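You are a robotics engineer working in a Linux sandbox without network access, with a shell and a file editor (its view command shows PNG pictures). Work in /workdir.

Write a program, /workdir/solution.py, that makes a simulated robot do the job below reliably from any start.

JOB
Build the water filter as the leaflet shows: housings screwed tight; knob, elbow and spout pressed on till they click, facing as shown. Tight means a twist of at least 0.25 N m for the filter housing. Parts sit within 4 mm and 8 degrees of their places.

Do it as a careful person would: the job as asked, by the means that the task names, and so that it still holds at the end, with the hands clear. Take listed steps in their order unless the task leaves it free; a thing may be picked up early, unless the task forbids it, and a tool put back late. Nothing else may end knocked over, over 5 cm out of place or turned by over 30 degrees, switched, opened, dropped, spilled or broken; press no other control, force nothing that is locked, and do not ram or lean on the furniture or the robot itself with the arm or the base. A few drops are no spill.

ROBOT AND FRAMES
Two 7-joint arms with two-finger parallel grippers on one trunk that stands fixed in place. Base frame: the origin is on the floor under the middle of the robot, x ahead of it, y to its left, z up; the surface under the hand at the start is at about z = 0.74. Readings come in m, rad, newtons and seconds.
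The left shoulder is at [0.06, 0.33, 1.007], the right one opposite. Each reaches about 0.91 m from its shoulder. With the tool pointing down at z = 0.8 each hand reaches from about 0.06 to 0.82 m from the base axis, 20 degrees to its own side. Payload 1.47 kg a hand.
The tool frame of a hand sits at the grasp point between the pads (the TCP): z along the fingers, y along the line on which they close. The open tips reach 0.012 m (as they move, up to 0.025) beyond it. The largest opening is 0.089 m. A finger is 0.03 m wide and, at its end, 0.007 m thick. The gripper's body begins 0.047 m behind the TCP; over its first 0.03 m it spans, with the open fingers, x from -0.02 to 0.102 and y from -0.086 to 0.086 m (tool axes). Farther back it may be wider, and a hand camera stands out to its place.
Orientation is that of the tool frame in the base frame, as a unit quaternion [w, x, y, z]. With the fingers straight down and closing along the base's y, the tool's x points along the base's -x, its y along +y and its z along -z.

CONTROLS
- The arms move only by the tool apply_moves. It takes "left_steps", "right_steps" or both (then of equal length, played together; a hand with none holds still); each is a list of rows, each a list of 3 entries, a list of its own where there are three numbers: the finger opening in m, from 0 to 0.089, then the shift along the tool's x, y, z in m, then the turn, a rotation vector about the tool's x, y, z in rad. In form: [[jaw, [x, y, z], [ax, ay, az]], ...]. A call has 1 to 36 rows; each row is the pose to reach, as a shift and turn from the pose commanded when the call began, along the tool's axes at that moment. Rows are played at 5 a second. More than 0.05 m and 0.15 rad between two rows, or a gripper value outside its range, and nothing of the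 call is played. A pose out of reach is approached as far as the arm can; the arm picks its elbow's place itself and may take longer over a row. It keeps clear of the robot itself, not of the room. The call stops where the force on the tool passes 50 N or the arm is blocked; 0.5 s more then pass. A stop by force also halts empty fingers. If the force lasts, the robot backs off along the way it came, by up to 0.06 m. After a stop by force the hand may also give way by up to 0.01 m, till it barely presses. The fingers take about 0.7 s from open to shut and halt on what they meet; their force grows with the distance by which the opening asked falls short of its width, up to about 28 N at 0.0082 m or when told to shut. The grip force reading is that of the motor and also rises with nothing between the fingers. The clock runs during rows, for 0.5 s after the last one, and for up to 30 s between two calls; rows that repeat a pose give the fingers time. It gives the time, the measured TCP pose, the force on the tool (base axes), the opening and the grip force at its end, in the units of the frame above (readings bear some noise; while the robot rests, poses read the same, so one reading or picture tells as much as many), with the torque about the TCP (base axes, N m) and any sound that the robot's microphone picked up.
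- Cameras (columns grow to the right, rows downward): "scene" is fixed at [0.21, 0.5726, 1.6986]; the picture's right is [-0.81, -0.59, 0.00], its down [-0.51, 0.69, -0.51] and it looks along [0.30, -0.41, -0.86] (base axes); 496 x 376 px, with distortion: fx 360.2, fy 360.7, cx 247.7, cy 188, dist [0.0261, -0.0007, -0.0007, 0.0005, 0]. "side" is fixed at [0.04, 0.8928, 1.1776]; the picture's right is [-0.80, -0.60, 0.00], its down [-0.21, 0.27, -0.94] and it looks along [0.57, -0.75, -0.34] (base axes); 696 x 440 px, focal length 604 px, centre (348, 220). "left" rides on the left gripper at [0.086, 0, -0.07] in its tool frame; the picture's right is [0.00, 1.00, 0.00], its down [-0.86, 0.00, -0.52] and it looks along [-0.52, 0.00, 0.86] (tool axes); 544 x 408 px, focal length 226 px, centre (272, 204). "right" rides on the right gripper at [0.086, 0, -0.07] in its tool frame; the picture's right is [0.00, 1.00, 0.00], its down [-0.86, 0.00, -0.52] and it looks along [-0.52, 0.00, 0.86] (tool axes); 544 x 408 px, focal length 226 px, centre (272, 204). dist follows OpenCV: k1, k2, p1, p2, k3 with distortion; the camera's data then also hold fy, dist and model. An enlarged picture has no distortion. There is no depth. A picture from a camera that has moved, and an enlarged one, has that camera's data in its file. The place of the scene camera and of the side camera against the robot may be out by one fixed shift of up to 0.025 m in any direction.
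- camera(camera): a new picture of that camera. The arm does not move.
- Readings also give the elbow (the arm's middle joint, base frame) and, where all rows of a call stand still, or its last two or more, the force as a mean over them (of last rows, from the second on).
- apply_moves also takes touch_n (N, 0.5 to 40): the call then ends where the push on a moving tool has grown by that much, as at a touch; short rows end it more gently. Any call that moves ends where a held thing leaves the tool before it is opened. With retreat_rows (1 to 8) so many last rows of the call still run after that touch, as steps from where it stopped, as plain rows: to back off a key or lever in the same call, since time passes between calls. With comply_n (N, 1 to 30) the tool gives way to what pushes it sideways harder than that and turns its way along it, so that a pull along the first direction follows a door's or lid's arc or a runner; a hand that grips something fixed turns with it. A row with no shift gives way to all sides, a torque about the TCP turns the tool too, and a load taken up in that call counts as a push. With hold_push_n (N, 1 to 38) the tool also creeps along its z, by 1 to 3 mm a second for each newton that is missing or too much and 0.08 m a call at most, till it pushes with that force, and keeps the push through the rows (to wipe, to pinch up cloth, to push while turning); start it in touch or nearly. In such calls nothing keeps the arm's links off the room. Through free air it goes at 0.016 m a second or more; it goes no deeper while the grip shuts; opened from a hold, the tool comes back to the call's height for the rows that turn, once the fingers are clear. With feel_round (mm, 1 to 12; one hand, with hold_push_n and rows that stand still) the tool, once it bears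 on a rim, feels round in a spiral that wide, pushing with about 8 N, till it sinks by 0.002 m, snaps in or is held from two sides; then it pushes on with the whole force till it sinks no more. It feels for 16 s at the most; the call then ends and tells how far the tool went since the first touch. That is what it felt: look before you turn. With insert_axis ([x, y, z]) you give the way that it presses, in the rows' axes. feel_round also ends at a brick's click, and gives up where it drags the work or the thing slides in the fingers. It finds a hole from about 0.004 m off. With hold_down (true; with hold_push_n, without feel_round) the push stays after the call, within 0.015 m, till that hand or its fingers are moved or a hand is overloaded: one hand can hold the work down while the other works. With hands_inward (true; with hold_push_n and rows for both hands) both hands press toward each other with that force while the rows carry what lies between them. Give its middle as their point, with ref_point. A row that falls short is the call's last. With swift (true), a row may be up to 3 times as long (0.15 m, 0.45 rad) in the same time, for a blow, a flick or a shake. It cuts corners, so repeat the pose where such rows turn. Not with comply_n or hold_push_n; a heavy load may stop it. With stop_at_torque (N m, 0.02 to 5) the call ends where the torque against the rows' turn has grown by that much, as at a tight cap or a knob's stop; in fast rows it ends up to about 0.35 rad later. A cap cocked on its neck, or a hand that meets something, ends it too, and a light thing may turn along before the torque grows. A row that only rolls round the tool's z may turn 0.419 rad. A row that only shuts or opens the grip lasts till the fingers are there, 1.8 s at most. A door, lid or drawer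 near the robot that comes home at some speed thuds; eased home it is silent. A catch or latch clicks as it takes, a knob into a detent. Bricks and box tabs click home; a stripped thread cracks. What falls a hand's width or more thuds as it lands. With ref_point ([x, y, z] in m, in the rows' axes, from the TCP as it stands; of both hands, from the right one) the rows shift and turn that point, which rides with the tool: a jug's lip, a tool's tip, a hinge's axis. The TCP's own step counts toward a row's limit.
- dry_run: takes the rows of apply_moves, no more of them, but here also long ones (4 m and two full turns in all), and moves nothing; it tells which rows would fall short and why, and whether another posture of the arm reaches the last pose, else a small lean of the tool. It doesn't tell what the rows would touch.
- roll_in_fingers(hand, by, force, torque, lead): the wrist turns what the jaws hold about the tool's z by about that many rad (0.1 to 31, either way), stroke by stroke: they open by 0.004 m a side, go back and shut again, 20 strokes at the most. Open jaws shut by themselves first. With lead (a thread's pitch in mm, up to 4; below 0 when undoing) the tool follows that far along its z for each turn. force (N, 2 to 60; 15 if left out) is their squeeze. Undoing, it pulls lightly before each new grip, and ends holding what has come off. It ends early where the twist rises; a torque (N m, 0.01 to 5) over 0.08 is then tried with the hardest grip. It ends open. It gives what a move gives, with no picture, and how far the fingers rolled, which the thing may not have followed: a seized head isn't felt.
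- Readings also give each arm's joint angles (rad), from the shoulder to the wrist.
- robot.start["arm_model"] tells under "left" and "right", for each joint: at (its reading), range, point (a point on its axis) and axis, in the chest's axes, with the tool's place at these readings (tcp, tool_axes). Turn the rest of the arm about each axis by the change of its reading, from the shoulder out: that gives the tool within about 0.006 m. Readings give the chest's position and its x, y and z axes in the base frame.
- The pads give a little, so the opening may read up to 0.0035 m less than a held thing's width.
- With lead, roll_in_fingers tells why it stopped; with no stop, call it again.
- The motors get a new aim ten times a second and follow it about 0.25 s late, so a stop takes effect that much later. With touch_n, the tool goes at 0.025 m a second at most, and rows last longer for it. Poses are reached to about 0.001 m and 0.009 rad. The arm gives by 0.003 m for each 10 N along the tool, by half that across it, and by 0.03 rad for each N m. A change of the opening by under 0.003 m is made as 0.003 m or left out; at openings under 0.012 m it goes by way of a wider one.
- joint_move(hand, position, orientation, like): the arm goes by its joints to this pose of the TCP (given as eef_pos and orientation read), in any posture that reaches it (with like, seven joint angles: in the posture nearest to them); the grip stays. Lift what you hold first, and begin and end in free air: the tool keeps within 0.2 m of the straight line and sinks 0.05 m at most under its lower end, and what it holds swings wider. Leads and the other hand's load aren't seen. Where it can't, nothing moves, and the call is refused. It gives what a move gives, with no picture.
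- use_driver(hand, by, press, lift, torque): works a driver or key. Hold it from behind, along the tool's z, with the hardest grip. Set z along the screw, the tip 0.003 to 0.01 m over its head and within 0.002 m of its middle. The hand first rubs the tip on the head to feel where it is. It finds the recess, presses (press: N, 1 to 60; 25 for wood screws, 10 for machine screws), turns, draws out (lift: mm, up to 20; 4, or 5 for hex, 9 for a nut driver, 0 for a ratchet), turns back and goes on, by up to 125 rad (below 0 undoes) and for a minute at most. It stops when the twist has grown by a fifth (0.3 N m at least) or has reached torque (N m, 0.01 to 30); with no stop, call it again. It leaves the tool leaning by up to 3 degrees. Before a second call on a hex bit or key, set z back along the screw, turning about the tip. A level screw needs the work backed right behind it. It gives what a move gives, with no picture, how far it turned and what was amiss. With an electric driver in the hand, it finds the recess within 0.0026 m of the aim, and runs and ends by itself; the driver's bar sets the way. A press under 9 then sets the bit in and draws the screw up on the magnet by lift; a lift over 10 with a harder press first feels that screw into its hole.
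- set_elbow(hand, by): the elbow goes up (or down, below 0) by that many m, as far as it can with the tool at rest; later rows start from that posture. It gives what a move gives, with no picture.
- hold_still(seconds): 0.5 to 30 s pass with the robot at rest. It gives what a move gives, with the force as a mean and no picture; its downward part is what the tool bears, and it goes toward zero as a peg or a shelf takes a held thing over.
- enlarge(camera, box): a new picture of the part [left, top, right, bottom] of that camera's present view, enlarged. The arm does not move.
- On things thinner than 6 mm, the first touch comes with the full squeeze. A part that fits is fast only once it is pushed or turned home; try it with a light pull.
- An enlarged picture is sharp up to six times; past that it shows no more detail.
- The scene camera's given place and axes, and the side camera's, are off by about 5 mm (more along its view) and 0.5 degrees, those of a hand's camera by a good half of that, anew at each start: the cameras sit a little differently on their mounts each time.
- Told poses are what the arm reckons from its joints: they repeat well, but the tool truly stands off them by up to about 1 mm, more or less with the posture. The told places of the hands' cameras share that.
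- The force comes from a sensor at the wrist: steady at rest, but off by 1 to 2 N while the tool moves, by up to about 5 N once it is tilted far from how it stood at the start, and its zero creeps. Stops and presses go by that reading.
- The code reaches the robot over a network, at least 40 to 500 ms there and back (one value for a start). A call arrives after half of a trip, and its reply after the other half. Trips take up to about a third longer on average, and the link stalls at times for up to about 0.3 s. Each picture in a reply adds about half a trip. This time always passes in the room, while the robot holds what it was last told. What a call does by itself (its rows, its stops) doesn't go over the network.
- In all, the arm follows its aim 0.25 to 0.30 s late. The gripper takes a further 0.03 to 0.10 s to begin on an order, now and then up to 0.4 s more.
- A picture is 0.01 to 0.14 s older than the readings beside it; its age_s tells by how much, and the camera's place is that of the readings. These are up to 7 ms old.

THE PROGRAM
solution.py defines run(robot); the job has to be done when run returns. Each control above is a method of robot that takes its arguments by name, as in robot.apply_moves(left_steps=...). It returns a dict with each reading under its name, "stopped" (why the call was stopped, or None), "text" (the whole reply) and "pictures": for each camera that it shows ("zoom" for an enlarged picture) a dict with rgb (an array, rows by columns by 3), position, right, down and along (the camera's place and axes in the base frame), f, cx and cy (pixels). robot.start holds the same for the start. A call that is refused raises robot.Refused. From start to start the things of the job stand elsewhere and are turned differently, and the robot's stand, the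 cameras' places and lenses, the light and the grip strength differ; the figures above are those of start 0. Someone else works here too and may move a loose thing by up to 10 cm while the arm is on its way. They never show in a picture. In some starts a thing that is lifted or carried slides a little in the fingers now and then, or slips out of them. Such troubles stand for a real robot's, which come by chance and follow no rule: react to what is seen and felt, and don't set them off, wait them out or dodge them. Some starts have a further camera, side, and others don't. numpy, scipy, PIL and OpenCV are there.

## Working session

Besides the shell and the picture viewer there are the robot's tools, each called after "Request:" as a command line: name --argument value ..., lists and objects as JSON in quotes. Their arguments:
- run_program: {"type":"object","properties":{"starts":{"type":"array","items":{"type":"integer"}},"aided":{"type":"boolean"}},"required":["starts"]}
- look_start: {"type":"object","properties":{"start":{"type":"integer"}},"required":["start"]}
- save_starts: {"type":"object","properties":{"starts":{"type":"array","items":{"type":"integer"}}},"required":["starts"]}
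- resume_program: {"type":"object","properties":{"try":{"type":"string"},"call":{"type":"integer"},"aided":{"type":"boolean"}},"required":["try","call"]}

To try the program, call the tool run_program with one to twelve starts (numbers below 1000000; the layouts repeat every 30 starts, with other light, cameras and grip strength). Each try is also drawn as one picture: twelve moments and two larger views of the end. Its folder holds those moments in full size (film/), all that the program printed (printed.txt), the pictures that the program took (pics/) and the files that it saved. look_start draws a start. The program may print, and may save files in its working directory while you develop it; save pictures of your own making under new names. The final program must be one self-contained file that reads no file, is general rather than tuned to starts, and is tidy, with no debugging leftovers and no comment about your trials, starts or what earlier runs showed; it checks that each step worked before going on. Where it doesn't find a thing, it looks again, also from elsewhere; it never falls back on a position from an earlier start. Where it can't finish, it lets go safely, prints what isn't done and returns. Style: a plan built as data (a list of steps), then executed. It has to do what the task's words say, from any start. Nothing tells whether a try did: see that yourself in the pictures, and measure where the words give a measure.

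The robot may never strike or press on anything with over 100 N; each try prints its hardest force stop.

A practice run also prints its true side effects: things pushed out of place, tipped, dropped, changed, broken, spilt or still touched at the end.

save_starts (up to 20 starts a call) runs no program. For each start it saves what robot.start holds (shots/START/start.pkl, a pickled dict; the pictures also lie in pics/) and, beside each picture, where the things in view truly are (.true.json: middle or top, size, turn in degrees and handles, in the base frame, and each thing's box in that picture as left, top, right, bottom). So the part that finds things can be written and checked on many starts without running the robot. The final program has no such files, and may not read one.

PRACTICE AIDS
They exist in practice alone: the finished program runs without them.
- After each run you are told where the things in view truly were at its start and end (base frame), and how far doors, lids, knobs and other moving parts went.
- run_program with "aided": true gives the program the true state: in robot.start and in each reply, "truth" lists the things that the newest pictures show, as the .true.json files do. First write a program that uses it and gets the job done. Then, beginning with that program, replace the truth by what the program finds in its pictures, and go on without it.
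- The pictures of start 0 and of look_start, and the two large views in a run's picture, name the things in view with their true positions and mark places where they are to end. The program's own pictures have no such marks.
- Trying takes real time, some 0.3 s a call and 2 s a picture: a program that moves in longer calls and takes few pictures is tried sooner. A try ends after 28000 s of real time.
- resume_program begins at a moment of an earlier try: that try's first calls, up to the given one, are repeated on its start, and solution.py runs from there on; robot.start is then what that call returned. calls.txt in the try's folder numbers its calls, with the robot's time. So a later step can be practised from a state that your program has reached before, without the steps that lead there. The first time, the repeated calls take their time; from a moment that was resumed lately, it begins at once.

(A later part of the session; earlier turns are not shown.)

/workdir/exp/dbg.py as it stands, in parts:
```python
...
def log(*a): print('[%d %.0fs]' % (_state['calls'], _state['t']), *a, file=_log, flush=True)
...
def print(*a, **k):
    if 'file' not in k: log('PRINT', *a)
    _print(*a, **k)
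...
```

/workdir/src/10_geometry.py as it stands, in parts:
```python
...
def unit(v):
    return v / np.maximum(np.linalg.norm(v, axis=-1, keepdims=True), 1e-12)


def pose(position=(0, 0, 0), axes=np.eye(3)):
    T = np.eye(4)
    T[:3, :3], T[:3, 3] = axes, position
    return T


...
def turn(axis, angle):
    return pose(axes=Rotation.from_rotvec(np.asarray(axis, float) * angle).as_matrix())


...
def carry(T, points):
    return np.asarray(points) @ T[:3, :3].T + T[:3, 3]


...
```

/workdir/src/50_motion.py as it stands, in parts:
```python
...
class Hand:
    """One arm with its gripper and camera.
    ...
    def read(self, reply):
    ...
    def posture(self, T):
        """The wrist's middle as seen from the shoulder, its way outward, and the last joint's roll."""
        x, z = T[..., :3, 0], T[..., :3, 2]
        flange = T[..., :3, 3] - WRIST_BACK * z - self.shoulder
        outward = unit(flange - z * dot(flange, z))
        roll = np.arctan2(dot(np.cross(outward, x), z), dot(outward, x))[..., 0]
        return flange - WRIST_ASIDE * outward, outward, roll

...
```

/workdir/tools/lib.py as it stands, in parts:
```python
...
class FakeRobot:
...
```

Request:
run_program --starts '[0,1,2,3,4,5,6,7,8,9]' --aided true

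```text
start 0: the program ran to its end; ended at 974 s after 422 calls; force stops 0; side effects: none; picture: runs/017_start0/film.png
truly, at the start (base frame, m): sealing ring middle [0.717, 0.11, 0.762], turned -94.0 degrees; white cartridge middle [0.474, 0.524, 0.777], turned 176.0 degrees; end plug middle [0.429, 0.314, 0.749], turned 124.0 degrees; sealing ring middle [0.711, 0.025, 0.762], turned -94.0 degrees; black cartridge middle [0.638, 0.265, 0.777], turned -27.0 degrees; end plug middle [0.43, 0.169, 0.749], turned 24.0 degrees; sealing ring middle [0.705, -0.06, 0.762], turned -94.0 degrees; blue cartridge middle [0.56, 0.388, 0.777], turned 143.0 degrees; end plug middle [0.752, 0.371, 0.749], turned -52.0 degrees; drip cup middle [0.831, 0.449, 0.75], turned 58.0 degrees; drip grate middle [0.601, 0.532, 0.747], turned 105.0 degrees; filter housing middle [0.525, -0.185, 0.789], turned -90.0 degrees; filter housing middle [0.351, -0.035, 0.767], turned 85.0 degrees; filter housing middle [0.329, -0.185, 0.767], turned -130.0 degrees; tap knob middle [0.765, -0.244, 0.749], turned 132.0 degrees; inlet elbow middle [0.449, -0.351, 0.748], turned -37.0 degrees
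truly, at the end (base frame, m): sealing ring middle [0.589, 0.171, 0.774], turned 180.0 degrees; white cartridge middle [0.59, 0.17, 0.809], turned 132.0 degrees; end plug middle [0.59, 0.085, 0.847], turned 94.0 degrees; sealing ring middle [0.59, 0.001, 0.774], turned -71.0 degrees; black cartridge middle [0.59, 0.085, 0.809], turned -42.0 degrees; end plug middle [0.59, 0.169, 0.847], turned 40.0 degrees; sealing ring middle [0.59, 0.084, 0.774], turned -127.0 degrees; blue cartridge middle [0.59, 0.0, 0.809], turned 113.0 degrees; end plug middle [0.59, 0.0, 0.847], turned -82.0 degrees; drip cup middle [0.831, 0.449, 0.75], turned 58.0 degrees; drip grate middle [0.601, 0.532, 0.747], turned 105.0 degrees; filter housing middle [0.59, 0.17, 0.825], turned 83.0 degrees; filter housing middle [0.59, 0.085, 0.825], turned -140.0 degrees; filter housing middle [0.329, -0.185, 0.767], turned -130.0 degrees; tap knob middle [0.765, -0.244, 0.749], turned 132.0 degrees; inlet elbow middle [0.449, -0.351, 0.748], turned -37.0 degrees
/workdir/runs/017_start0
housing screwed onto the: the left hand cannot reach its place
housing screwed onto the: the left hand cannot reach its place
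housing screwed onto the: the left hand cannot reach its place
housing screwed onto the: the left hand cannot reach its place
housing screwed onto the: the left hand cannot reach its place
housing screwed onto the: the left hand cannot reach its place
housing screwed onto the: the left hand cannot reach its place
Not done from this step on: housing screwed onto the right neck.

start 1: the program ran to its end; ended at 1381 s after 569 calls; force stops 0; side effects: none; picture: runs/017_start1/film.png
truly, at the start (base frame, m): sealing ring middle [0.743, 0.065, 0.762], turned -91.0 degrees; white cartridge middle [0.347, 0.234, 0.777], turned -57.0 degrees; end plug middle [0.693, 0.209, 0.749], turned -163.0 degrees; sealing ring middle [0.742, -0.02, 0.762], turned -91.0 degrees; black cartridge middle [0.752, 0.295, 0.777], turned -139.0 degrees; end plug middle [0.633, 0.396, 0.749], turned -72.0 degrees; sealing ring middle [0.742, -0.105, 0.762], turned -91.0 degrees; blue cartridge middle [0.453, 0.379, 0.777], turned 69.0 degrees; end plug middle [0.608, 0.204, 0.749], turned 66.0 degrees; drip cup middle [0.534, 0.303, 0.75], turned -17.0 degrees; drip grate middle [0.526, 0.2, 0.747], turned -97.0 degrees; filter housing middle [0.551, -0.514, 0.767], turned 179.0 degrees; filter housing middle [0.304, -0.363, 0.767], turned -90.0 degrees; filter housing middle [0.418, -0.343, 0.767], turned -81.0 degrees; tap knob middle [0.712, -0.227, 0.749], turned 21.0 degrees; inlet elbow middle [0.426, -0.076, 0.748], turned -66.0 degrees
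truly, at the end (base frame, m): sealing ring middle [0.59, 0.069, 0.774], turned -72.0 degrees; white cartridge middle [0.59, 0.069, 0.809], turned -73.0 degrees; end plug middle [0.59, -0.016, 0.847], turned -179.0 degrees; sealing ring middle [0.59, -0.1, 0.774], turned -61.0 degrees; black cartridge middle [0.59, -0.016, 0.809], turned -138.0 degrees; end plug middle [0.59, -0.101, 0.847], turned -118.0 degrees; sealing ring middle [0.589, -0.016, 0.774], turned -69.0 degrees; blue cartridge middle [0.59, -0.101, 0.809], turned -53.0 degrees; end plug middle [0.59, 0.069, 0.847], turned 51.0 degrees; drip cup middle [0.529, -0.181, 0.782], turned -61.0 degrees; drip grate middle [0.53, -0.181, 0.793], turned -143.0 degrees; filter housing middle [0.59, 0.069, 0.825], turned -140.0 degrees; filter housing middle [0.59, -0.101, 0.825], turned -95.0 degrees; filter housing middle [0.59, -0.016, 0.825], turned -80.0 degrees; tap knob middle [0.519, -0.101, 0.786], turned 52.0 degrees; inlet elbow middle [0.519, 0.094, 0.795], turned -91.0 degrees
/workdir/runs/017_start1
last look: can't multiply sequence by non-int of type 'numpy.bool'
The water filter is built.

start 2: the program ran to its end; ended at 1379 s after 588 calls; force stops 0; side effects: none; picture: runs/017_start2/film.png
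truly, at the start (base frame, m): sealing ring middle [0.755, 0.263, 0.762], turned -88.0 degrees; white cartridge middle [0.407, 0.552, 0.777], turned 6.0 degrees; end plug middle [0.422, 0.393, 0.749], turned -151.0 degrees; sealing ring middle [0.758, 0.178, 0.762], turned -88.0 degrees; black cartridge middle [0.707, 0.559, 0.777], turned 94.0 degrees; end plug middle [0.595, 0.372, 0.749], turned 98.0 degrees; sealing ring middle [0.761, 0.093, 0.762], turned -88.0 degrees; blue cartridge middle [0.538, 0.547, 0.777], turned -118.0 degrees; end plug middle [0.51, 0.473, 0.749], turned 147.0 degrees; drip cup middle [0.766, 0.416, 0.75], turned 75.0 degrees; drip grate middle [0.785, 0.534, 0.747], turned 150.0 degrees; filter housing middle [0.588, -0.098, 0.767], turned -91.0 degrees; filter housing middle [0.378, -0.124, 0.767], turned -69.0 degrees; filter housing middle [0.496, -0.107, 0.767], turned 108.0 degrees; tap knob middle [0.79, -0.085, 0.749], turned 24.0 degrees; inlet elbow middle [0.637, -0.278, 0.748], turned -79.0 degrees
truly, at the end (base frame, m): sealing ring middle [0.641, 0.27, 0.774], turned 146.0 degrees; white cartridge middle [0.64, 0.269, 0.809], turned -41.0 degrees; end plug middle [0.639, 0.185, 0.847], turned 180.0 degrees; sealing ring middle [0.64, 0.185, 0.774], turned -75.0 degrees; black cartridge middle [0.639, 0.185, 0.809], turned 93.0 degrees; end plug middle [0.64, 0.269, 0.847], turned 83.0 degrees; sealing ring middle [0.639, 0.099, 0.774], turned -75.0 degrees; blue cartridge middle [0.638, 0.1, 0.809], turned -163.0 degrees; end plug middle [0.638, 0.099, 0.847], turned 101.0 degrees; drip cup middle [0.578, 0.02, 0.782], turned 64.0 degrees; drip grate middle [0.578, 0.02, 0.793], turned 151.0 degrees; filter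 housing middle [0.639, 0.1, 0.825], turned -152.0 degrees; filter housing middle [0.639, 0.185, 0.825], turned -126.0 degrees; filter housing middle [0.64, 0.27, 0.825], turned -131.0 degrees; tap knob middle [0.568, 0.1, 0.786], turned 68.0 degrees; inlet elbow middle [0.569, 0.295, 0.795], turned -90.0 degrees
/workdir/runs/017_start2
last look: can't multiply sequence by non-int of type 'numpy.bool'
The water filter is built.

start 3: the program ran to its end; ended at 1387 s after 512 calls; force stops 0; side effects: none; picture: runs/017_start3/film.png
truly, at the start (base frame, m): sealing ring middle [0.709, 0.132, 0.762], turned -88.0 degrees; white cartridge middle [0.538, 0.283, 0.777], turned 51.0 degrees; end plug middle [0.59, 0.4, 0.749], turned 114.0 degrees; sealing ring middle [0.712, 0.047, 0.762], turned -88.0 degrees; black cartridge middle [0.839, 0.448, 0.777], turned 147.0 degrees; end plug middle [0.477, 0.38, 0.749], turned -17.0 degrees; sealing ring middle [0.714, -0.038, 0.762], turned -88.0 degrees; blue cartridge middle [0.426, 0.031, 0.777], turned 86.0 degrees; end plug middle [0.548, 0.495, 0.749], turned -10.0 degrees; drip cup middle [0.699, 0.261, 0.75], turned 117.0 degrees; drip grate middle [0.703, 0.43, 0.747], turned -165.0 degrees; filter housing middle [0.463, -0.312, 0.767], turned 2.0 degrees; filter housing middle [0.461, -0.22, 0.767], turned -14.0 degrees; filter housing middle [0.624, -0.438, 0.767], turned 58.0 degrees; tap knob middle [0.335, -0.007, 0.749], turned 137.0 degrees; inlet elbow middle [0.692, -0.421, 0.748], turned 47.0 degrees
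truly, at the end (base frame, m): sealing ring middle [0.589, 0.171, 0.774], turned -152.0 degrees; white cartridge middle [0.588, 0.17, 0.809], turned 50.0 degrees; end plug middle [0.588, 0.17, 0.847], turned 99.0 degrees; sealing ring middle [0.588, 0.086, 0.774], turned -72.0 degrees; black cartridge middle [0.589, 0.086, 0.809], turned 163.0 degrees; end plug middle [0.588, 0.086, 0.847], turned -47.0 degrees; sealing ring middle [0.589, 0.001, 0.774], turned -69.0 degrees; blue cartridge middle [0.588, 0.001, 0.809], turned 100.0 degrees; end plug middle [0.588, 0.001, 0.847], turned -56.0 degrees; drip cup middle [0.699, 0.261, 0.75], turned 117.0 degrees; drip grate middle [0.703, 0.43, 0.747], turned -165.0 degrees; filter housing middle [0.589, 0.001, 0.825], turned -140.0 degrees; filter housing middle [0.588, 0.086, 0.825], turned -140.0 degrees; filter housing middle [0.588, 0.171, 0.825], turned -142.0 degrees; tap knob middle [0.394, 0.022, 0.749], turned 57.0 degrees; inlet elbow middle [0.692, -0.421, 0.748], turned 47.0 degrees
/workdir/runs/017_start3
housing screwed onto the: the filter housing has turned in the fingers
housing screwed onto the: can't multiply sequence by non-int of type 'numpy.bool'
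knob pressed onto the va: the tap knob slipped out of the fingers
knob pressed onto the va: can't multiply sequence by non-int of type 'numpy.bool'
knob pressed onto the va: the tap knob is not where it was
knob pressed onto the va: can't multiply sequence by non-int of type 'numpy.bool'
knob pressed onto the va: the tap knob is not where it was
knob pressed onto the va: can't multiply sequence by non-int of type 'numpy.bool'
knob pressed onto the va: the tap knob is not where it was
Not done from this step on: knob pressed onto the valve.

start 4: the program ran to its end; ended at 654 s after 339 calls; force stops 0; side effects: none; picture: runs/017_start4/film.png
truly, at the start (base frame, m): sealing ring middle [0.7, 0.034, 0.762], turned -90.0 degrees; white cartridge middle [0.773, 0.45, 0.777], turned -1.0 degrees; end plug middle [0.686, 0.26, 0.749], turned -145.0 degrees; sealing ring middle [0.7, -0.051, 0.762], turned -90.0 degrees; black cartridge middle [0.398, 0.341, 0.777], turned -147.0 degrees; end plug middle [0.644, 0.474, 0.749], turned 92.0 degrees; sealing ring middle [0.701, -0.136, 0.762], turned -90.0 degrees; blue cartridge middle [0.429, 0.071, 0.777], turned -6.0 degrees; end plug middle [0.745, 0.127, 0.749], turned 38.0 degrees; drip cup middle [0.623, 0.329, 0.75], turned -10.0 degrees; drip grate middle [0.345, 0.09, 0.747], turned 135.0 degrees; filter housing middle [0.388, -0.232, 0.767], turned -114.0 degrees; filter housing middle [0.39, -0.061, 0.767], turned -67.0 degrees; filter housing middle [0.367, -0.401, 0.767], turned 142.0 degrees; tap knob middle [0.735, -0.217, 0.749], turned -75.0 degrees; inlet elbow middle [0.592, -0.285, 0.76], turned -168.0 degrees
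truly, at the end (base frame, m): sealing ring middle [0.591, -0.05, 0.774], turned -135.0 degrees; white cartridge middle [0.59, 0.12, 0.809], turned 15.0 degrees; end plug middle [0.591, 0.12, 0.847], turned -160.0 degrees; sealing ring middle [0.589, 0.034, 0.774], turned -143.0 degrees; black cartridge middle [0.59, 0.034, 0.809], turned -178.0 degrees; end plug middle [0.59, -0.051, 0.847], turned 33.0 degrees; sealing ring middle [0.591, 0.12, 0.774], turned -130.0 degrees; blue cartridge middle [0.59, -0.051, 0.809], turned -21.0 degrees; end plug middle [0.589, 0.034, 0.847], turned 53.0 degrees; drip cup middle [0.623, 0.329, 0.75], turned -10.0 degrees; drip grate middle [0.345, 0.09, 0.747], turned 135.0 degrees; filter housing middle [0.388, -0.232, 0.767], turned -114.0 degrees; filter housing middle [0.39, -0.061, 0.767], turned -67.0 degrees; filter housing middle [0.367, -0.401, 0.767], turned 142.0 degrees; tap knob middle [0.735, -0.217, 0.749], turned -75.0 degrees; inlet elbow middle [0.592, -0.285, 0.76], turned -168.0 degrees
/workdir/runs/017_start4
housing screwed onto the: the left hand cannot reach its place
housing screwed onto the: the left hand cannot reach its place
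housing screwed onto the: the left hand cannot reach its place
housing screwed onto the: the left hand cannot reach its place
housing screwed onto the: the left hand cannot reach its place
housing screwed onto the: the left hand cannot reach its place
housing screwed onto the: the left hand cannot reach its place
Not done from this step on: housing screwed onto the left neck.

start 5: the program ran to its end; ended at 521 s after 294 calls; force stops 0; side effects: none; picture: runs/017_start5/film.png
truly, at the start (base frame, m): sealing ring middle [0.702, 0.243, 0.762], turned -88.0 degrees; white cartridge middle [0.583, 0.525, 0.777], turned -120.0 degrees; end plug middle [0.62, 0.354, 0.749], turned -96.0 degrees; sealing ring middle [0.705, 0.158, 0.762], turned -88.0 degrees; black cartridge middle [0.556, 0.383, 0.777], turned -89.0 degrees; end plug middle [0.517, 0.45, 0.749], turned 178.0 degrees; sealing ring middle [0.709, 0.073, 0.762], turned -88.0 degrees; blue cartridge middle [0.819, 0.44, 0.777], turned -66.0 degrees; end plug middle [0.413, 0.238, 0.749], turned 82.0 degrees; drip cup middle [0.702, 0.403, 0.75], turned 106.0 degrees; drip grate middle [0.467, 0.371, 0.747], turned -21.0 degrees; filter housing middle [0.548, -0.166, 0.767], turned -30.0 degrees; filter housing middle [0.335, -0.146, 0.767], turned -48.0 degrees; filter housing middle [0.531, -0.331, 0.767], turned 148.0 degrees; tap knob middle [0.815, -0.172, 0.749], turned 48.0 degrees; inlet elbow middle [0.412, -0.325, 0.748], turned 47.0 degrees
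truly, at the end (base frame, m): sealing ring middle [0.589, 0.219, 0.774], turned 0.0 degrees; white cartridge middle [0.59, 0.22, 0.809], turned -150.0 degrees; end plug middle [0.59, 0.219, 0.847], turned -110.0 degrees; sealing ring middle [0.59, 0.134, 0.774], turned 174.0 degrees; black cartridge middle [0.59, 0.135, 0.809], turned -105.0 degrees; end plug middle [0.589, 0.049, 0.847], turned 133.0 degrees; sealing ring middle [0.591, 0.051, 0.774], turned -28.0 degrees; blue cartridge middle [0.589, 0.05, 0.809], turned -36.0 degrees; end plug middle [0.589, 0.135, 0.847], turned 67.0 degrees; drip cup middle [0.702, 0.403, 0.75], turned 106.0 degrees; drip grate middle [0.467, 0.371, 0.747], turned -21.0 degrees; filter housing middle [0.548, -0.166, 0.767], turned -30.0 degrees; filter housing middle [0.313, -0.08, 0.767], turned -172.0 degrees; filter housing middle [0.531, -0.331, 0.767], turned 148.0 degrees; tap knob middle [0.815, -0.172, 0.749], turned 48.0 degrees; inlet elbow middle [0.412, -0.325, 0.748], turned 47.0 degrees
/workdir/runs/017_start5
housing screwed onto the: the filter housing slipped out of the fingers
housing screwed onto the: can't multiply sequence by non-int of type 'numpy.bool'
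housing screwed onto the: the filter housing is not where it was
housing screwed onto the: can't multiply sequence by non-int of type 'numpy.bool'
housing screwed onto the: the filter housing is not where it was
housing screwed onto the: can't multiply sequence by non-int of type 'numpy.bool'
housing screwed onto the: the filter housing is not where it was
Not done from this step on: housing screwed onto the left neck.

start 6: the program ran to its end; ended at 931 s after 468 calls; force stops 0; side effects: none; picture: runs/017_start6/film.png
truly, at the start (base frame, m): sealing ring middle [0.721, 0.033, 0.762], turned -94.0 degrees; white cartridge middle [0.774, 0.197, 0.777], turned 152.0 degrees; end plug middle [0.387, 0.382, 0.749], turned -176.0 degrees; sealing ring middle [0.715, -0.052, 0.762], turned -94.0 degrees; black cartridge middle [0.636, 0.197, 0.777], turned -84.0 degrees; end plug middle [0.426, 0.089, 0.749], turned -163.0 degrees; sealing ring middle [0.709, -0.137, 0.762], turned -94.0 degrees; blue cartridge middle [0.56, 0.28, 0.777], turned 83.0 degrees; end plug middle [0.524, 0.22, 0.749], turned -64.0 degrees; drip cup middle [0.66, 0.317, 0.75], turned 152.0 degrees; drip grate middle [0.416, 0.252, 0.747], turned 106.0 degrees; filter housing middle [0.708, -0.496, 0.767], turned -98.0 degrees; filter housing middle [0.43, -0.032, 0.767], turned 10.0 degrees; filter housing middle [0.493, -0.357, 0.767], turned 110.0 degrees; tap knob middle [0.766, -0.363, 0.749], turned 14.0 degrees; inlet elbow middle [0.453, -0.269, 0.748], turned 85.0 degrees
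truly, at the end (base frame, m): sealing ring middle [0.59, -0.1, 0.774], turned -55.0 degrees; white cartridge middle [0.589, 0.07, 0.809], turned -164.0 degrees; end plug middle [0.589, -0.099, 0.847], turned 64.0 degrees; sealing ring middle [0.59, -0.014, 0.774], turned -75.0 degrees; black cartridge middle [0.59, -0.015, 0.809], turned -99.0 degrees; end plug middle [0.589, -0.015, 0.847], turned -165.0 degrees; sealing ring middle [0.589, 0.07, 0.774], turned -134.0 degrees; blue cartridge middle [0.589, -0.099, 0.809], turned -37.0 degrees; end plug middle [0.589, 0.07, 0.847], turned -78.0 degrees; drip cup middle [0.66, 0.317, 0.75], turned 152.0 degrees; drip grate middle [0.416, 0.252, 0.747], turned 106.0 degrees; filter housing middle [0.59, -0.015, 0.825], turned -172.0 degrees; filter housing middle [0.381, -0.089, 0.767], turned 155.0 degrees; filter housing middle [0.59, 0.07, 0.825], turned -141.0 degrees; tap knob middle [0.766, -0.363, 0.749], turned 14.0 degrees; inlet elbow middle [0.453, -0.269, 0.748], turned 85.0 degrees
/workdir/runs/017_start6
ring round the right nec: the sealing ring stays caught on the rim
housing screwed onto the: the filter housing has turned in the fingers
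housing screwed onto the: can't multiply sequence by non-int of type 'numpy.bool'
housing screwed onto the: the left hand cannot reach its place
housing screwed onto the: the left hand cannot reach its place
housing screwed onto the: the left hand cannot reach its place
housing screwed onto the: the left hand cannot reach its place
housing screwed onto the: the left hand cannot reach its place
housing screwed onto the: the left hand cannot reach its place
housing screwed onto the: the left hand cannot reach its place
Not done from this step on: housing screwed onto the right neck.

start 7: the program ran to its end; ended at 786 s after 378 calls; force stops 0; side effects: none; picture: runs/017_start7/film.png
truly, at the start (base frame, m): sealing ring middle [0.703, 0.096, 0.762], turned -91.0 degrees; white cartridge middle [0.515, 0.325, 0.777], turned 95.0 degrees; end plug middle [0.714, 0.206, 0.749], turned -9.0 degrees; sealing ring middle [0.701, 0.011, 0.762], turned -91.0 degrees; black cartridge middle [0.544, 0.499, 0.777], turned -115.0 degrees; end plug middle [0.623, 0.497, 0.749], turned 150.0 degrees; sealing ring middle [0.699, -0.074, 0.762], turned -91.0 degrees; blue cartridge middle [0.344, 0.293, 0.777], turned 37.0 degrees; end plug middle [0.548, 0.403, 0.749], turned 125.0 degrees; drip cup middle [0.606, 0.326, 0.75], turned -96.0 degrees; drip grate middle [0.381, 0.162, 0.747], turned 2.0 degrees; filter housing middle [0.313, -0.262, 0.767], turned -127.0 degrees; filter housing middle [0.506, -0.201, 0.767], turned -67.0 degrees; filter housing middle [0.4, -0.442, 0.767], turned 17.0 degrees; tap knob middle [0.817, -0.194, 0.749], turned -128.0 degrees; inlet elbow middle [0.692, -0.201, 0.76], turned 72.0 degrees
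truly, at the end (base frame, m): sealing ring middle [0.591, 0.171, 0.774], turned -157.0 degrees; white cartridge middle [0.591, 0.169, 0.809], turned 79.0 degrees; end plug middle [0.591, 0.169, 0.847], turned -8.0 degrees; sealing ring middle [0.59, -0.001, 0.774], turned -45.0 degrees; black cartridge middle [0.59, 0.085, 0.809], turned -164.0 degrees; end plug middle [0.59, -0.001, 0.847], turned 104.0 degrees; sealing ring middle [0.59, 0.086, 0.774], turned -173.0 degrees; blue cartridge middle [0.59, -0.001, 0.809], turned 22.0 degrees; end plug middle [0.59, 0.085, 0.847], turned 97.0 degrees; drip cup middle [0.606, 0.326, 0.75], turned -96.0 degrees; drip grate middle [0.381, 0.162, 0.747], turned 2.0 degrees; filter housing middle [0.198, -0.37, 0.765], turned 147.0 degrees; filter housing middle [0.506, -0.201, 0.767], turned -67.0 degrees; filter housing middle [0.591, 0.17, 0.825], turned 114.0 degrees; tap knob middle [0.817, -0.194, 0.749], turned -128.0 degrees; inlet elbow middle [0.692, -0.201, 0.76], turned 72.0 degrees
/workdir/runs/017_start7
housing screwed onto the: the filter housing has turned in the fingers
housing screwed onto the: can't multiply sequence by non-int of type 'numpy.bool'
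housing screwed onto the: the right hand cannot reach its place
housing screwed onto the: can't multiply sequence by non-int of type 'numpy.bool'
housing screwed onto the: the filter housing is not where it was
housing screwed onto the: can't multiply sequence by non-int of type 'numpy.bool'
housing screwed onto the: the filter housing is not where it was
housing screwed onto the: can't multiply sequence by non-int of type 'numpy.bool'
housing screwed onto the: the filter housing is not where it was
Not done from this step on: housing screwed onto the middle neck.

start 8: the program ran to its end; ended at 374 s after 204 calls; force stops 0; side effects: none; picture: runs/017_start8/film.png
truly, at the start (base frame, m): sealing ring middle [0.723, 0.14, 0.762], turned -91.0 degrees; white cartridge middle [0.596, 0.389, 0.777], turned -75.0 degrees; end plug middle [0.765, 0.432, 0.749], turned 90.0 degrees; sealing ring middle [0.721, 0.055, 0.762], turned -91.0 degrees; black cartridge middle [0.369, 0.389, 0.777], turned -177.0 degrees; end plug middle [0.807, 0.35, 0.749], turned -21.0 degrees; sealing ring middle [0.719, -0.03, 0.762], turned -91.0 degrees; blue cartridge middle [0.386, 0.153, 0.777], turned 14.0 degrees; end plug middle [0.548, 0.459, 0.749], turned -127.0 degrees; drip cup middle [0.701, 0.268, 0.75], turned 94.0 degrees; drip grate middle [0.696, 0.348, 0.747], turned 4.0 degrees; filter housing middle [0.32, -0.264, 0.767], turned 129.0 degrees; filter housing middle [0.476, -0.286, 0.789], turned -77.0 degrees; filter housing middle [0.393, -0.386, 0.767], turned -31.0 degrees; tap knob middle [0.523, -0.181, 0.749], turned -102.0 degrees; inlet elbow middle [0.421, -0.127, 0.748], turned 60.0 degrees
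truly, at the end (base frame, m): sealing ring middle [0.59, 0.171, 0.774], turned -42.0 degrees; white cartridge middle [0.596, 0.389, 0.777], turned -75.0 degrees; end plug middle [0.765, 0.432, 0.749], turned 90.0 degrees; sealing ring middle [0.589, 0.085, 0.774], turned -46.0 degrees; black cartridge middle [0.369, 0.389, 0.777], turned -177.0 degrees; end plug middle [0.807, 0.35, 0.749], turned -21.0 degrees; sealing ring middle [0.589, 0.003, 0.784], turned -77.0 degrees; blue cartridge middle [0.386, 0.153, 0.777], turned 14.0 degrees; end plug middle [0.548, 0.459, 0.749], turned -127.0 degrees; drip cup middle [0.701, 0.268, 0.75], turned 94.0 degrees; drip grate middle [0.696, 0.348, 0.747], turned 4.0 degrees; filter housing middle [0.32, -0.264, 0.767], turned 129.0 degrees; filter housing middle [0.476, -0.286, 0.789], turned -77.0 degrees; filter housing middle [0.393, -0.386, 0.767], turned -31.0 degrees; tap knob middle [0.523, -0.181, 0.749], turned -102.0 degrees; inlet elbow middle [0.421, -0.127, 0.748], turned 60.0 degrees
/workdir/runs/017_start8
ring round the right nec: the sealing ring is not on its neck
ring round the right nec: can't multiply sequence by non-int of type 'numpy.bool'
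ring round the right nec: the sealing ring is not on its neck
ring round the right nec: can't multiply sequence by non-int of type 'numpy.bool'
ring round the right nec: the sealing ring is not on its neck
ring round the right nec: can't multiply sequence by non-int of type 'numpy.bool'
ring round the right nec: the sealing ring is not on its neck
Not done from this step on: ring round the right neck.

start 9: the program ran to its end; ended at 1260 s after 472 calls; force stops 0; side effects: none; picture: runs/017_start9/film.png
truly, at the start (base frame, m): sealing ring middle [0.722, 0.273, 0.762], turned -90.0 degrees; white cartridge middle [0.736, 0.498, 0.777], turned 92.0 degrees; end plug middle [0.433, 0.469, 0.749], turned 167.0 degrees; sealing ring middle [0.722, 0.188, 0.762], turned -90.0 degrees; black cartridge middle [0.502, 0.568, 0.777], turned -149.0 degrees; end plug middle [0.517, 0.411, 0.749], turned 72.0 degrees; sealing ring middle [0.722, 0.103, 0.762], turned -90.0 degrees; blue cartridge middle [0.841, 0.48, 0.777], turned 100.0 degrees; end plug middle [0.589, 0.394, 0.749], turned -106.0 degrees; drip cup middle [0.658, 0.47, 0.75], turned -132.0 degrees; drip grate middle [0.626, 0.553, 0.747], turned 89.0 degrees; filter housing middle [0.498, -0.121, 0.767], turned 174.0 degrees; filter housing middle [0.514, -0.294, 0.767], turned 30.0 degrees; filter housing middle [0.804, -0.165, 0.767], turned -110.0 degrees; tap knob middle [0.691, -0.31, 0.749], turned -75.0 degrees; inlet elbow middle [0.53, -0.19, 0.748], turned -86.0 degrees
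truly, at the end (base frame, m): sealing ring middle [0.59, 0.269, 0.774], turned -156.0 degrees; white cartridge middle [0.59, 0.27, 0.809], turned 92.0 degrees; end plug middle [0.589, 0.1, 0.847], turned 122.0 degrees; sealing ring middle [0.59, 0.186, 0.774], turned -175.0 degrees; black cartridge middle [0.589, 0.185, 0.809], turned 166.0 degrees; end plug middle [0.59, 0.185, 0.847], turned 42.0 degrees; sealing ring middle [0.588, 0.1, 0.774], turned -178.0 degrees; blue cartridge middle [0.59, 0.1, 0.809], turned 114.0 degrees; end plug middle [0.59, 0.269, 0.847], turned -167.0 degrees; drip cup middle [0.658, 0.47, 0.75], turned -132.0 degrees; drip grate middle [0.626, 0.553, 0.747], turned 89.0 degrees; filter housing middle [0.59, 0.27, 0.825], turned -127.0 degrees; filter housing middle [0.589, 0.1, 0.825], turned 127.0 degrees; filter housing middle [0.59, 0.185, 0.825], turned -155.0 degrees; tap knob middle [0.518, 0.1, 0.786], turned 166.0 degrees; inlet elbow middle [0.412, -0.016, 0.748], turned -52.0 degrees
/workdir/runs/017_start9
elbow pressed into the i: the left hand cannot reach its place
elbow pressed into the i: can't multiply sequence by non-int of type 'numpy.bool'
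elbow pressed into the i: the inlet elbow is not where it was
elbow pressed into the i: can't multiply sequence by non-int of type 'numpy.bool'
elbow pressed into the i: the inlet elbow is not where it was
elbow pressed into the i: can't multiply sequence by non-int of type 'numpy.bool'
elbow pressed into the i: the inlet elbow is not where it was
Not done from this step on: elbow pressed into the inlet.
```

```bash
cd /workdir; cat > tools/ctx.sh <<'E'
#!/bin/bash
# ctx.sh run start pattern before [after] [nth]
f=/workdir/runs/$1_start$2/log.txt; n=$(grep -n -- "$3" $f | sed -n "${6:-1}p" | cut -d: -f1)
sed -n "$((n-$4)),$((n+${5:-0}))p" $f | tr -s ' ' | sed 's/; the commanded pose.*//; s/stopped in row/row/; s/ hand out of reach, approached as far as the arm can//' | cut -c1-${W:-170}
E
chmod +x tools/ctx.sh; tools/ctx.sh 017 0 "cannot reach" 12; echo; tools/ctx.sh 017 4 "cannot reach" 12; echo;  tools/ctx.sh 017 9 "cannot reach" 9; grep -h -E "TAKE" runs/017_start{0,4,6}/log.txt | grep housing | cut -c1-150 | sed -n '1,5p;11,13p'
```

```text
[348 818s] . l [ 0.3008 -0.2187 0.8546] w66.3 F [-0.6 1.1 -0.3] J3 1.0 J7 -0.6 
[349 819s] . l [ 0.3023 -0.219 0.8544] w66.3 F [-0.2 1. 0. ] J3 1.0 J7 -0.6 
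[350 819s] locate v57 filter housing sup 0.71 col 0.58 moved [-0.2 1.1 0. ] [-0. 0. -0.2] TRUTH-est [-1.1 -1.6 -0.4] tilt 92 yaw -130.0
[351 820s] . l [ 0.3019 -0.2178 0.8552] w66.3 F [-0.6 0.7 -0.1] J3 1.2 J7 -0.6 
[352 821s] . l [ 0.3027 -0.2173 0.8549] w66.3 F [-0.4 0.6 -0.2] J3 1.2 J7 -0.6 left: row 1 (row 1: the arm would meet the other arm; short by 0.018 m and 0.0 rad)
[352 821s] SHORT [ 15.1 19.4 -67.3] [ 0.95 1.25 1.15 0.88 -1.45 2.09 -0.61]
[353 822s] . l [ 0.3026 -0.2173 0.8548] w66.3 F [-0.3 0.4 0.1] J3 1.2 J7 -0.6 left: row 1 (row 1: the arm would meet the other arm; short by 0.019 m and 0.0 rad)
[353 822s] SHORT [ 16.2 20.6 -71.2] [ 0.95 1.25 1.15 0.88 -1.45 2.09 -0.61]
[354 823s] . l [ 0.3026 -0.2173 0.8548] w66.3 F [-0.4 0.6 0. ] J3 1.2 J7 -0.6 left: row 1 (row 1: the arm would meet the other arm; short by 0.019 m and 0.0 rad)
[354 823s] SHORT [ 16.2 20.6 -71.2] [ 0.95 1.25 1.15 0.88 -1.45 2.09 -0.61]
[355 824s] . l [ 0.3026 -0.2173 0.8548] w66.3 F [-0.4 0.6 0. ] J3 1.2 J7 -0.6 left: row 1 (row 1: the arm would meet the other arm; short by 0.019 m and 0.0 rad)
[355 824s] SHORT [ 16.2 20.6 -71.2] [ 0.95 1.25 1.15 0.88 -1.45 2.09 -0.61]
[355 824s] PRINT housing screwed onto the: the left hand cannot reach its place

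[281 567s] . l [ 0.3306 -0.325 0.8557] w65.5 F [ 0. -0.8 -0.2] J3 -1.0 J7 1.2 
[282 567s] locate v51 filter housing sup 0.80 col 0.83 moved [ 1.2 -0.9 0. ] [ 0. -0. 0.4] TRUTH-est [-0.5 1.5 -0.4] tilt 92 yaw 142.0
[283 569s] . l [ 0.3306 -0.325 0.8557] w65.5 F [ 0. -0.9 -0.3] J3 -1.0 J7 1.2 left: row 1 (row 1: the arm would meet the other arm; short by 0.02 m and 0.07 rad)
[283 569s] SHORT [-25. -29.9 -8.4] [ 2.04 0.98 -1. 1.85 -0.35 -0.11 1.22]
[284 570s] . l [ 0.3306 -0.325 0.8557] w65.5 F [ 0. -0.8 -0.2] J3 -1.0 J7 1.2 left: row 1 (row 1: the arm would meet the other arm; short by 0.018 m and 0.035 rad)
[284 570s] SHORT [ 6.3 -53.9 -74.4] [ 2.04 0.98 -1. 1.85 -0.35 -0.11 1.22]
[285 571s] . l [ 0.3306 -0.325 0.8557] w65.5 F [ 0. -0.7 -0.2] J3 -1.0 J7 1.2 left: row 1 (row 1: the arm would meet the other arm; short by 0.019 m and 0.035 rad)
[285 571s] SHORT [ 8.2 -55.4 -78.4] [ 2.04 0.98 -1. 1.85 -0.35 -0.11 1.22]
[286 572s] . l [ 0.3306 -0.325 0.8557] w65.5 F [ 0. -0.8 -0.2] J3 -1.0 J7 1.2 left: row 1 (row 1: the arm would meet the other arm; short by 0.019 m and 0.035 rad)
[286 572s] SHORT [ 8.2 -55.4 -78.4] [ 2.04 0.98 -1. 1.85 -0.35 -0.11 1.22]
[287 573s] . l [ 0.3306 -0.325 0.8557] w65.5 F [-0.1 -0.8 -0.2] J3 -1.0 J7 1.2 left: row 1 (row 1: the arm would meet the other arm; short by 0.019 m and 0.035 rad)
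[287 573s] SHORT [ 8.2 -55.4 -78.4] [ 2.04 0.98 -1. 1.85 -0.35 -0.11 1.22]
[287 573s] PRINT housing screwed onto the: the left hand cannot reach its place

[425 1157s] . l [0.4461 0.17 0.8507] w39.2 F [0. 0.6 0.7] J3 2.0 J7 3.1 
[426 1157s] locate v62 inlet elbow HELD sup 0.81 col 0.80 moved [-1. -1.3 1.3] [-1.4 0.3 -0.7] TRUTH-est [-0.9 0.2 0.4] tilt 31 yaw -1.0
[426 1157s] held v62 inlet elbow True moved [-2.6 -0.1 -0.1] [-0.1 -1.7 -0.2] TRUTH-est [-0.8 0.9 0.7] tilt 31 yaw -1.0
[427 1159s] . l [0.4466 0.1715 0.8513] w39.2 F [-0.1 0.3 0.8] J3 1.9 J7 3.1 left: row 1 (row 1: joint 7 at its end (1 is at the shoulder); short by 0.017 m and 0.087 rad)
[427 1159s] SHORT [ 61.6 133.1 1.4] [-2.06 -0.43 1.93 2.5 -1.58 -0.91 3.06]
[428 1160s] . l [0.4473 0.1727 0.8509] w39.2 F [-0.1 0.4 0.8] J3 1.9 J7 3.1 left: row 1 (row 1: joint 7 at its end (1 is at the shoulder); short by 0.017 m and 0.087 rad)
[428 1160s] SHORT [ 60.9 131.9 1.8] [-2.06 -0.43 1.93 2.5 -1.57 -0.9 3.06]
[429 1161s] . l [0.4472 0.1738 0.8508] w39.2 F [-0.1 0.6 0.7] J3 1.9 J7 3.1 left: row 1 (row 1: joint 7 at its end (1 is at the shoulder); short by 0.017 m and 0.087 rad)
[429 1161s] SHORT [ 61. 130.8 1.9] [-2.08 -0.44 1.94 2.5 -1.57 -0.92 3.06]
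[429 1161s] PRINT elbow pressed into the i: the left hand cannot reach its place
[279 508s] TAKE [ 0.526 -0.185  0.789] filter housing l c2.6 g0.0 w52 p0 [yaw-120 lean0>yaw60 lean0] to [0.59  0.17  0.787]
[306 648s] TAKE [ 0.351 -0.035  0.767] filter housing l c5.4 g0.0 w52 p-30 [yaw84 lean61>yaw-149 lean29] to [0.385 0.    0.74 ]
[323 679s] TAKE [0.385 0.    0.789] filter housing l c0.5 g0.0 w52 p0 [yaw-149 lean0>yaw45 lean0] to [0.59  0.085 0.787]
[347 813s] TAKE [ 0.33  -0.185  0.767] filter housing l c7.7 g1.7 w52 p50 [yaw50 lean41>yaw-149 lean50] to [ 0.385 -0.09   0.74 ]
[355 824s] TAKE [ 0.33  -0.183  0.767] filter housing l c7.6 g1.7 w52 p50 [yaw49 lean41>yaw-149 lean50] to [ 0.385 -0.09   0.74 ]
[279 560s] TAKE [ 0.366 -0.402  0.767] filter housing l c6.5 g0.0 w52 p-30 [yaw142 lean61>yaw-149 lean29] to [0.4   0.225 0.74 ]
[287 573s] TAKE [ 0.367 -0.402  0.767] filter housing l c6.6 g0.0 w52 p-30 [yaw142 lean61>yaw-149 lean29] to [0.4   0.225 0.74 ]
[297 598s] TAKE [ 0.368 -0.402  0.767] filter housing l c6.5 g0.0 w52 p-30 [yaw142 lean61>yaw-149 lean29] to [0.4   0.225 0.74 ]
```

```bash
cd /workdir; W=135 tools/ctx.sh 017 9 "cannot reach" 46 -10 | grep -v locate; cat > tools/fk.py <<'E'
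def fk(n,side,q):
    st=FakeRobot(n).start; m=st['arm_model'][side]; T=np.eye(4); pts=[]
    for a,p,ax,qq in zip(m['at'],m['point'],m['axis'],q):
        pts.append(carry(T,p)); T=T@pose(p)@turn(unit(np.array(ax)),qq-a)@pose(-np.array(p))
    C=pose(st['chest position'])
    return carry(C,np.array(pts)), C@T@pose(m['tcp'],np.array(m['tool_axes']).T)
E
cat > /tmp/m.py <<'E'
exec(open('/workdir/tools/lib.py').read()); exec(open('/workdir/tools/fk.py').read())
for n,q in ((0,[0.95,1.25,1.15,0.88,-1.45,2.09,-0.61]),(4,[2.04,0.98,-1.,1.85,-0.35,-0.11,1.22]),(9,[-2.06,-0.43,1.93,2.5,-1.58,-0.91,3.06])):
    P,T=fk(n,'left',q); h=Hand(FakeRobot(n),'left')
    print('elbow',P[3].round(2),'wrist',P[4].round(2),'flange',P[6].round(2),'tcp',T[:3,3].round(2),'z',T[:3,2].round(2),'model wrist',(h.posture(T)[0]+h.shoulder).round(2),'roll',h.posture(T)[2])
P,T=fk(0,'right',[-.613,-.5,0,2.28,0,1.35,-1.84]); print(P.round(2))
E
python3 /tmp/m.py
```

```text
[394 1100s] . r [0.5162 0.1017 0.8438] w27.6 F [ 0.2 -0.1 -0.5] J3 0.7 J7 -1.1 
[395 1100s] held v60 tap knob True moved [-0.7 -0.1 0. ] [ 0.1 -2.5 -0. ] TRUTH-est [-0.3 -0.1 0.7] tilt 0 yaw 165.0
[396 1102s] . r [0.5162 0.1019 0.8441] w27.6 F [ 0.2 0.3 -0.2] J3 0.7 J7 -1.2 
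[397 1104s] . r [0.5173 0.1024 0.8445] w27.6 F [ 0.5 0.2 -0.1] J3 0.7 J7 -1.2 
[398 1106s] . r [0.5177 0.1022 0.8246] w27.6 F [ 0.5 0.3 -0.2] J3 0.7 J7 -1.2 
[399 1110s] . r [0.5168 0.1025 0.8082] w27.6 F [0.6 0.4 0.3] J3 0.7 J7 -1.1 row 13 (right hand): TOUCH
[399 1110s] LOWERED tap knob True [-0.5 0. -0.1]
[400 1111s] . r [0.5168 0.1026 0.8081] w27.6 F [ 0.3 -0.2 1.8] J3 0.7 J7 -1.1 
[401 1112s] . r [0.5167 0.1027 0.808 ] w27.6 F [-0.1 -0.8 3.6] J3 0.7 J7 -1.1 
[402 1113s] . r [0.5167 0.1028 0.8079] w27.6 F [-0.6 0. 5. ] J3 0.7 J7 -1.1 
[403 1114s] . r [0.5167 0.1029 0.8078] w27.6 F [-1.5 -1.5 8. ] J3 0.7 J7 -1.1 
[404 1115s] . r [0.5166 0.1026 0.8075] w27.6 F [-0.4 -0.9 8.6] J3 0.7 J7 -1.1 
[405 1116s] . r [0.5165 0.1026 0.8075] w27.6 F [-0.7 -1. 9. ] J3 0.7 J7 -1.1 
[406 1117s] . r [0.5165 0.1027 0.8074] w27.6 F [-1.7 -2.4 12.3] J3 0.7 J7 -1.1 
[407 1118s] . r [0.5165 0.1025 0.8073] w27.6 F [-0.7 -0.7 12.8] J3 0.7 J7 -1.1 
[408 1119s] . r [0.5165 0.1025 0.8073] w27.6 F [-1.1 -1.2 14.4] J3 0.7 J7 -1.1 
[409 1120s] . r [0.5164 0.1026 0.8064] w27.6 F [-2. -2.5 15. ] J3 0.7 J7 -1.1 heard: snap
[410 1122s] . r [0.5163 0.1028 0.8064] w27.6 F [-1.1 -0.8 1.1] J3 0.7 J7 -1.1 
[411 1123s] . r [0.5174 0.1027 0.8064] w36.9 F [ 0.1 -0.5 0.1] J3 0.7 J7 -1.1 
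[412 1125s] . r [0.5134 0.1053 0.8766] w36.4 F [0.8 0. 0.1] J3 0.8 J7 -1.2 
[412 1125s] DONE knob pressed onto the valve
[412 1125s] TAKE [ 0.531 -0.19 0.748] inlet elbow l c5.8 g0.2 w40 p-40 [yaw-177 lean49>yaw-84 lean39] to [0.52 0.285 0.775]
[413 1130s] . r [ 0.3313 -0.5211 1.0504] w36.9 F [0.3 0.2 0. ] J3 0.2 J7 -1.9 
[414 1135s] . l [ 0.4806 -0.1923 0.8394] w53.2 F [ 1.1 -1.2 0.6] J3 1.9 J7 0.9 
[415 1136s] . l [ 0.481 -0.1929 0.8395] w53.2 F [ 1.4 -1.3 0.8] J3 1.9 J7 0.9 
[416 1136s] SIGHT inlet elbow True [ 0.5527 -0.1987 0.7495] yaw 93.7
[417 1138s] . l [ 0.4815 -0.1938 0.8396] w53.2 F [ 1.4 -1.4 0.8] J3 1.9 J7 0.9 
[418 1142s] . l [ 0.512 -0.1918 0.7733] w53.2 F [ 1.4 -1.4 0.8] J3 2.0 J7 1.0 
[419 1143s] . l [ 0.5144 -0.1921 0.7695] w53.2 F [ 1.1 -1.4 0.8] J3 2.0 J7 1.0 
[420 1145s] . l [ 0.5143 -0.1907 0.7671] w53.2 F [ 1.2 -1.1 0.8] J3 2.0 J7 1.0 
[421 1147s] . l [ 0.5151 -0.1906 0.7681] w53.2 F [ 1.1 -1.3 0.7] J3 2.0 J7 1.0 
[422 1148s] . l [ 0.5145 -0.1904 0.7685] w39.2 F [ 1.3 -1.3 1. ] J3 2.0 J7 1.0 
[423 1150s] . l [ 0.5153 -0.1905 0.8025] w39.2 F [ 1.2 -1.3 0.5] J3 1.9 J7 0.9 
[424 1156s] . l [0.4456 0.1704 0.851 ] w39.2 F [0. 0.6 0.9] J3 2.0 J7 3.1 left: row 18 (row 18: joint 7 at its end (1 is at the shoulde
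[424 1156s] SHORT [ 62.6 132.7 2.9] [-2.09 -0.39 1.97 2.5 -1.59 -0.87 3.06]
elbow [0.19 0.07 1.08] wrist [ 0.2  -0.28  1.08] flange [ 0.24 -0.3   0.97] tcp [ 0.31 -0.22  0.86] z [ 0.42  0.51 -0.75] model wrist [ 0.17 -0.28  1.07] roll 1.0599239388891577
elbow [-0.02  0.08  1.15] wrist [ 0.21 -0.13  0.98] flange [ 0.23 -0.25  0.94] tcp [ 0.33 -0.33  0.85] z [ 0.64 -0.52 -0.57] model wrist [ 0.19 -0.13  0.96] roll -0.9031226708664997
elbow [0.17 0.23 1.27] wrist [0.38 0.36 1.02] flange [0.39 0.24 0.97] tcp [0.44 0.17 0.85] z [ 0.33 -0.48 -0.81] model wrist [0.29 0.29 1.02] roll -1.3696153196564411
[[ 0.06 -0.33  1.01]
 [ 0.06 -0.33  1.01]
 [-0.05 -0.25  1.26]
 [-0.02 -0.28  1.29]
 [ 0.27 -0.48  1.29]
 [ 0.27 -0.48  1.29]
 [ 0.33 -0.52  1.2 ]]
```

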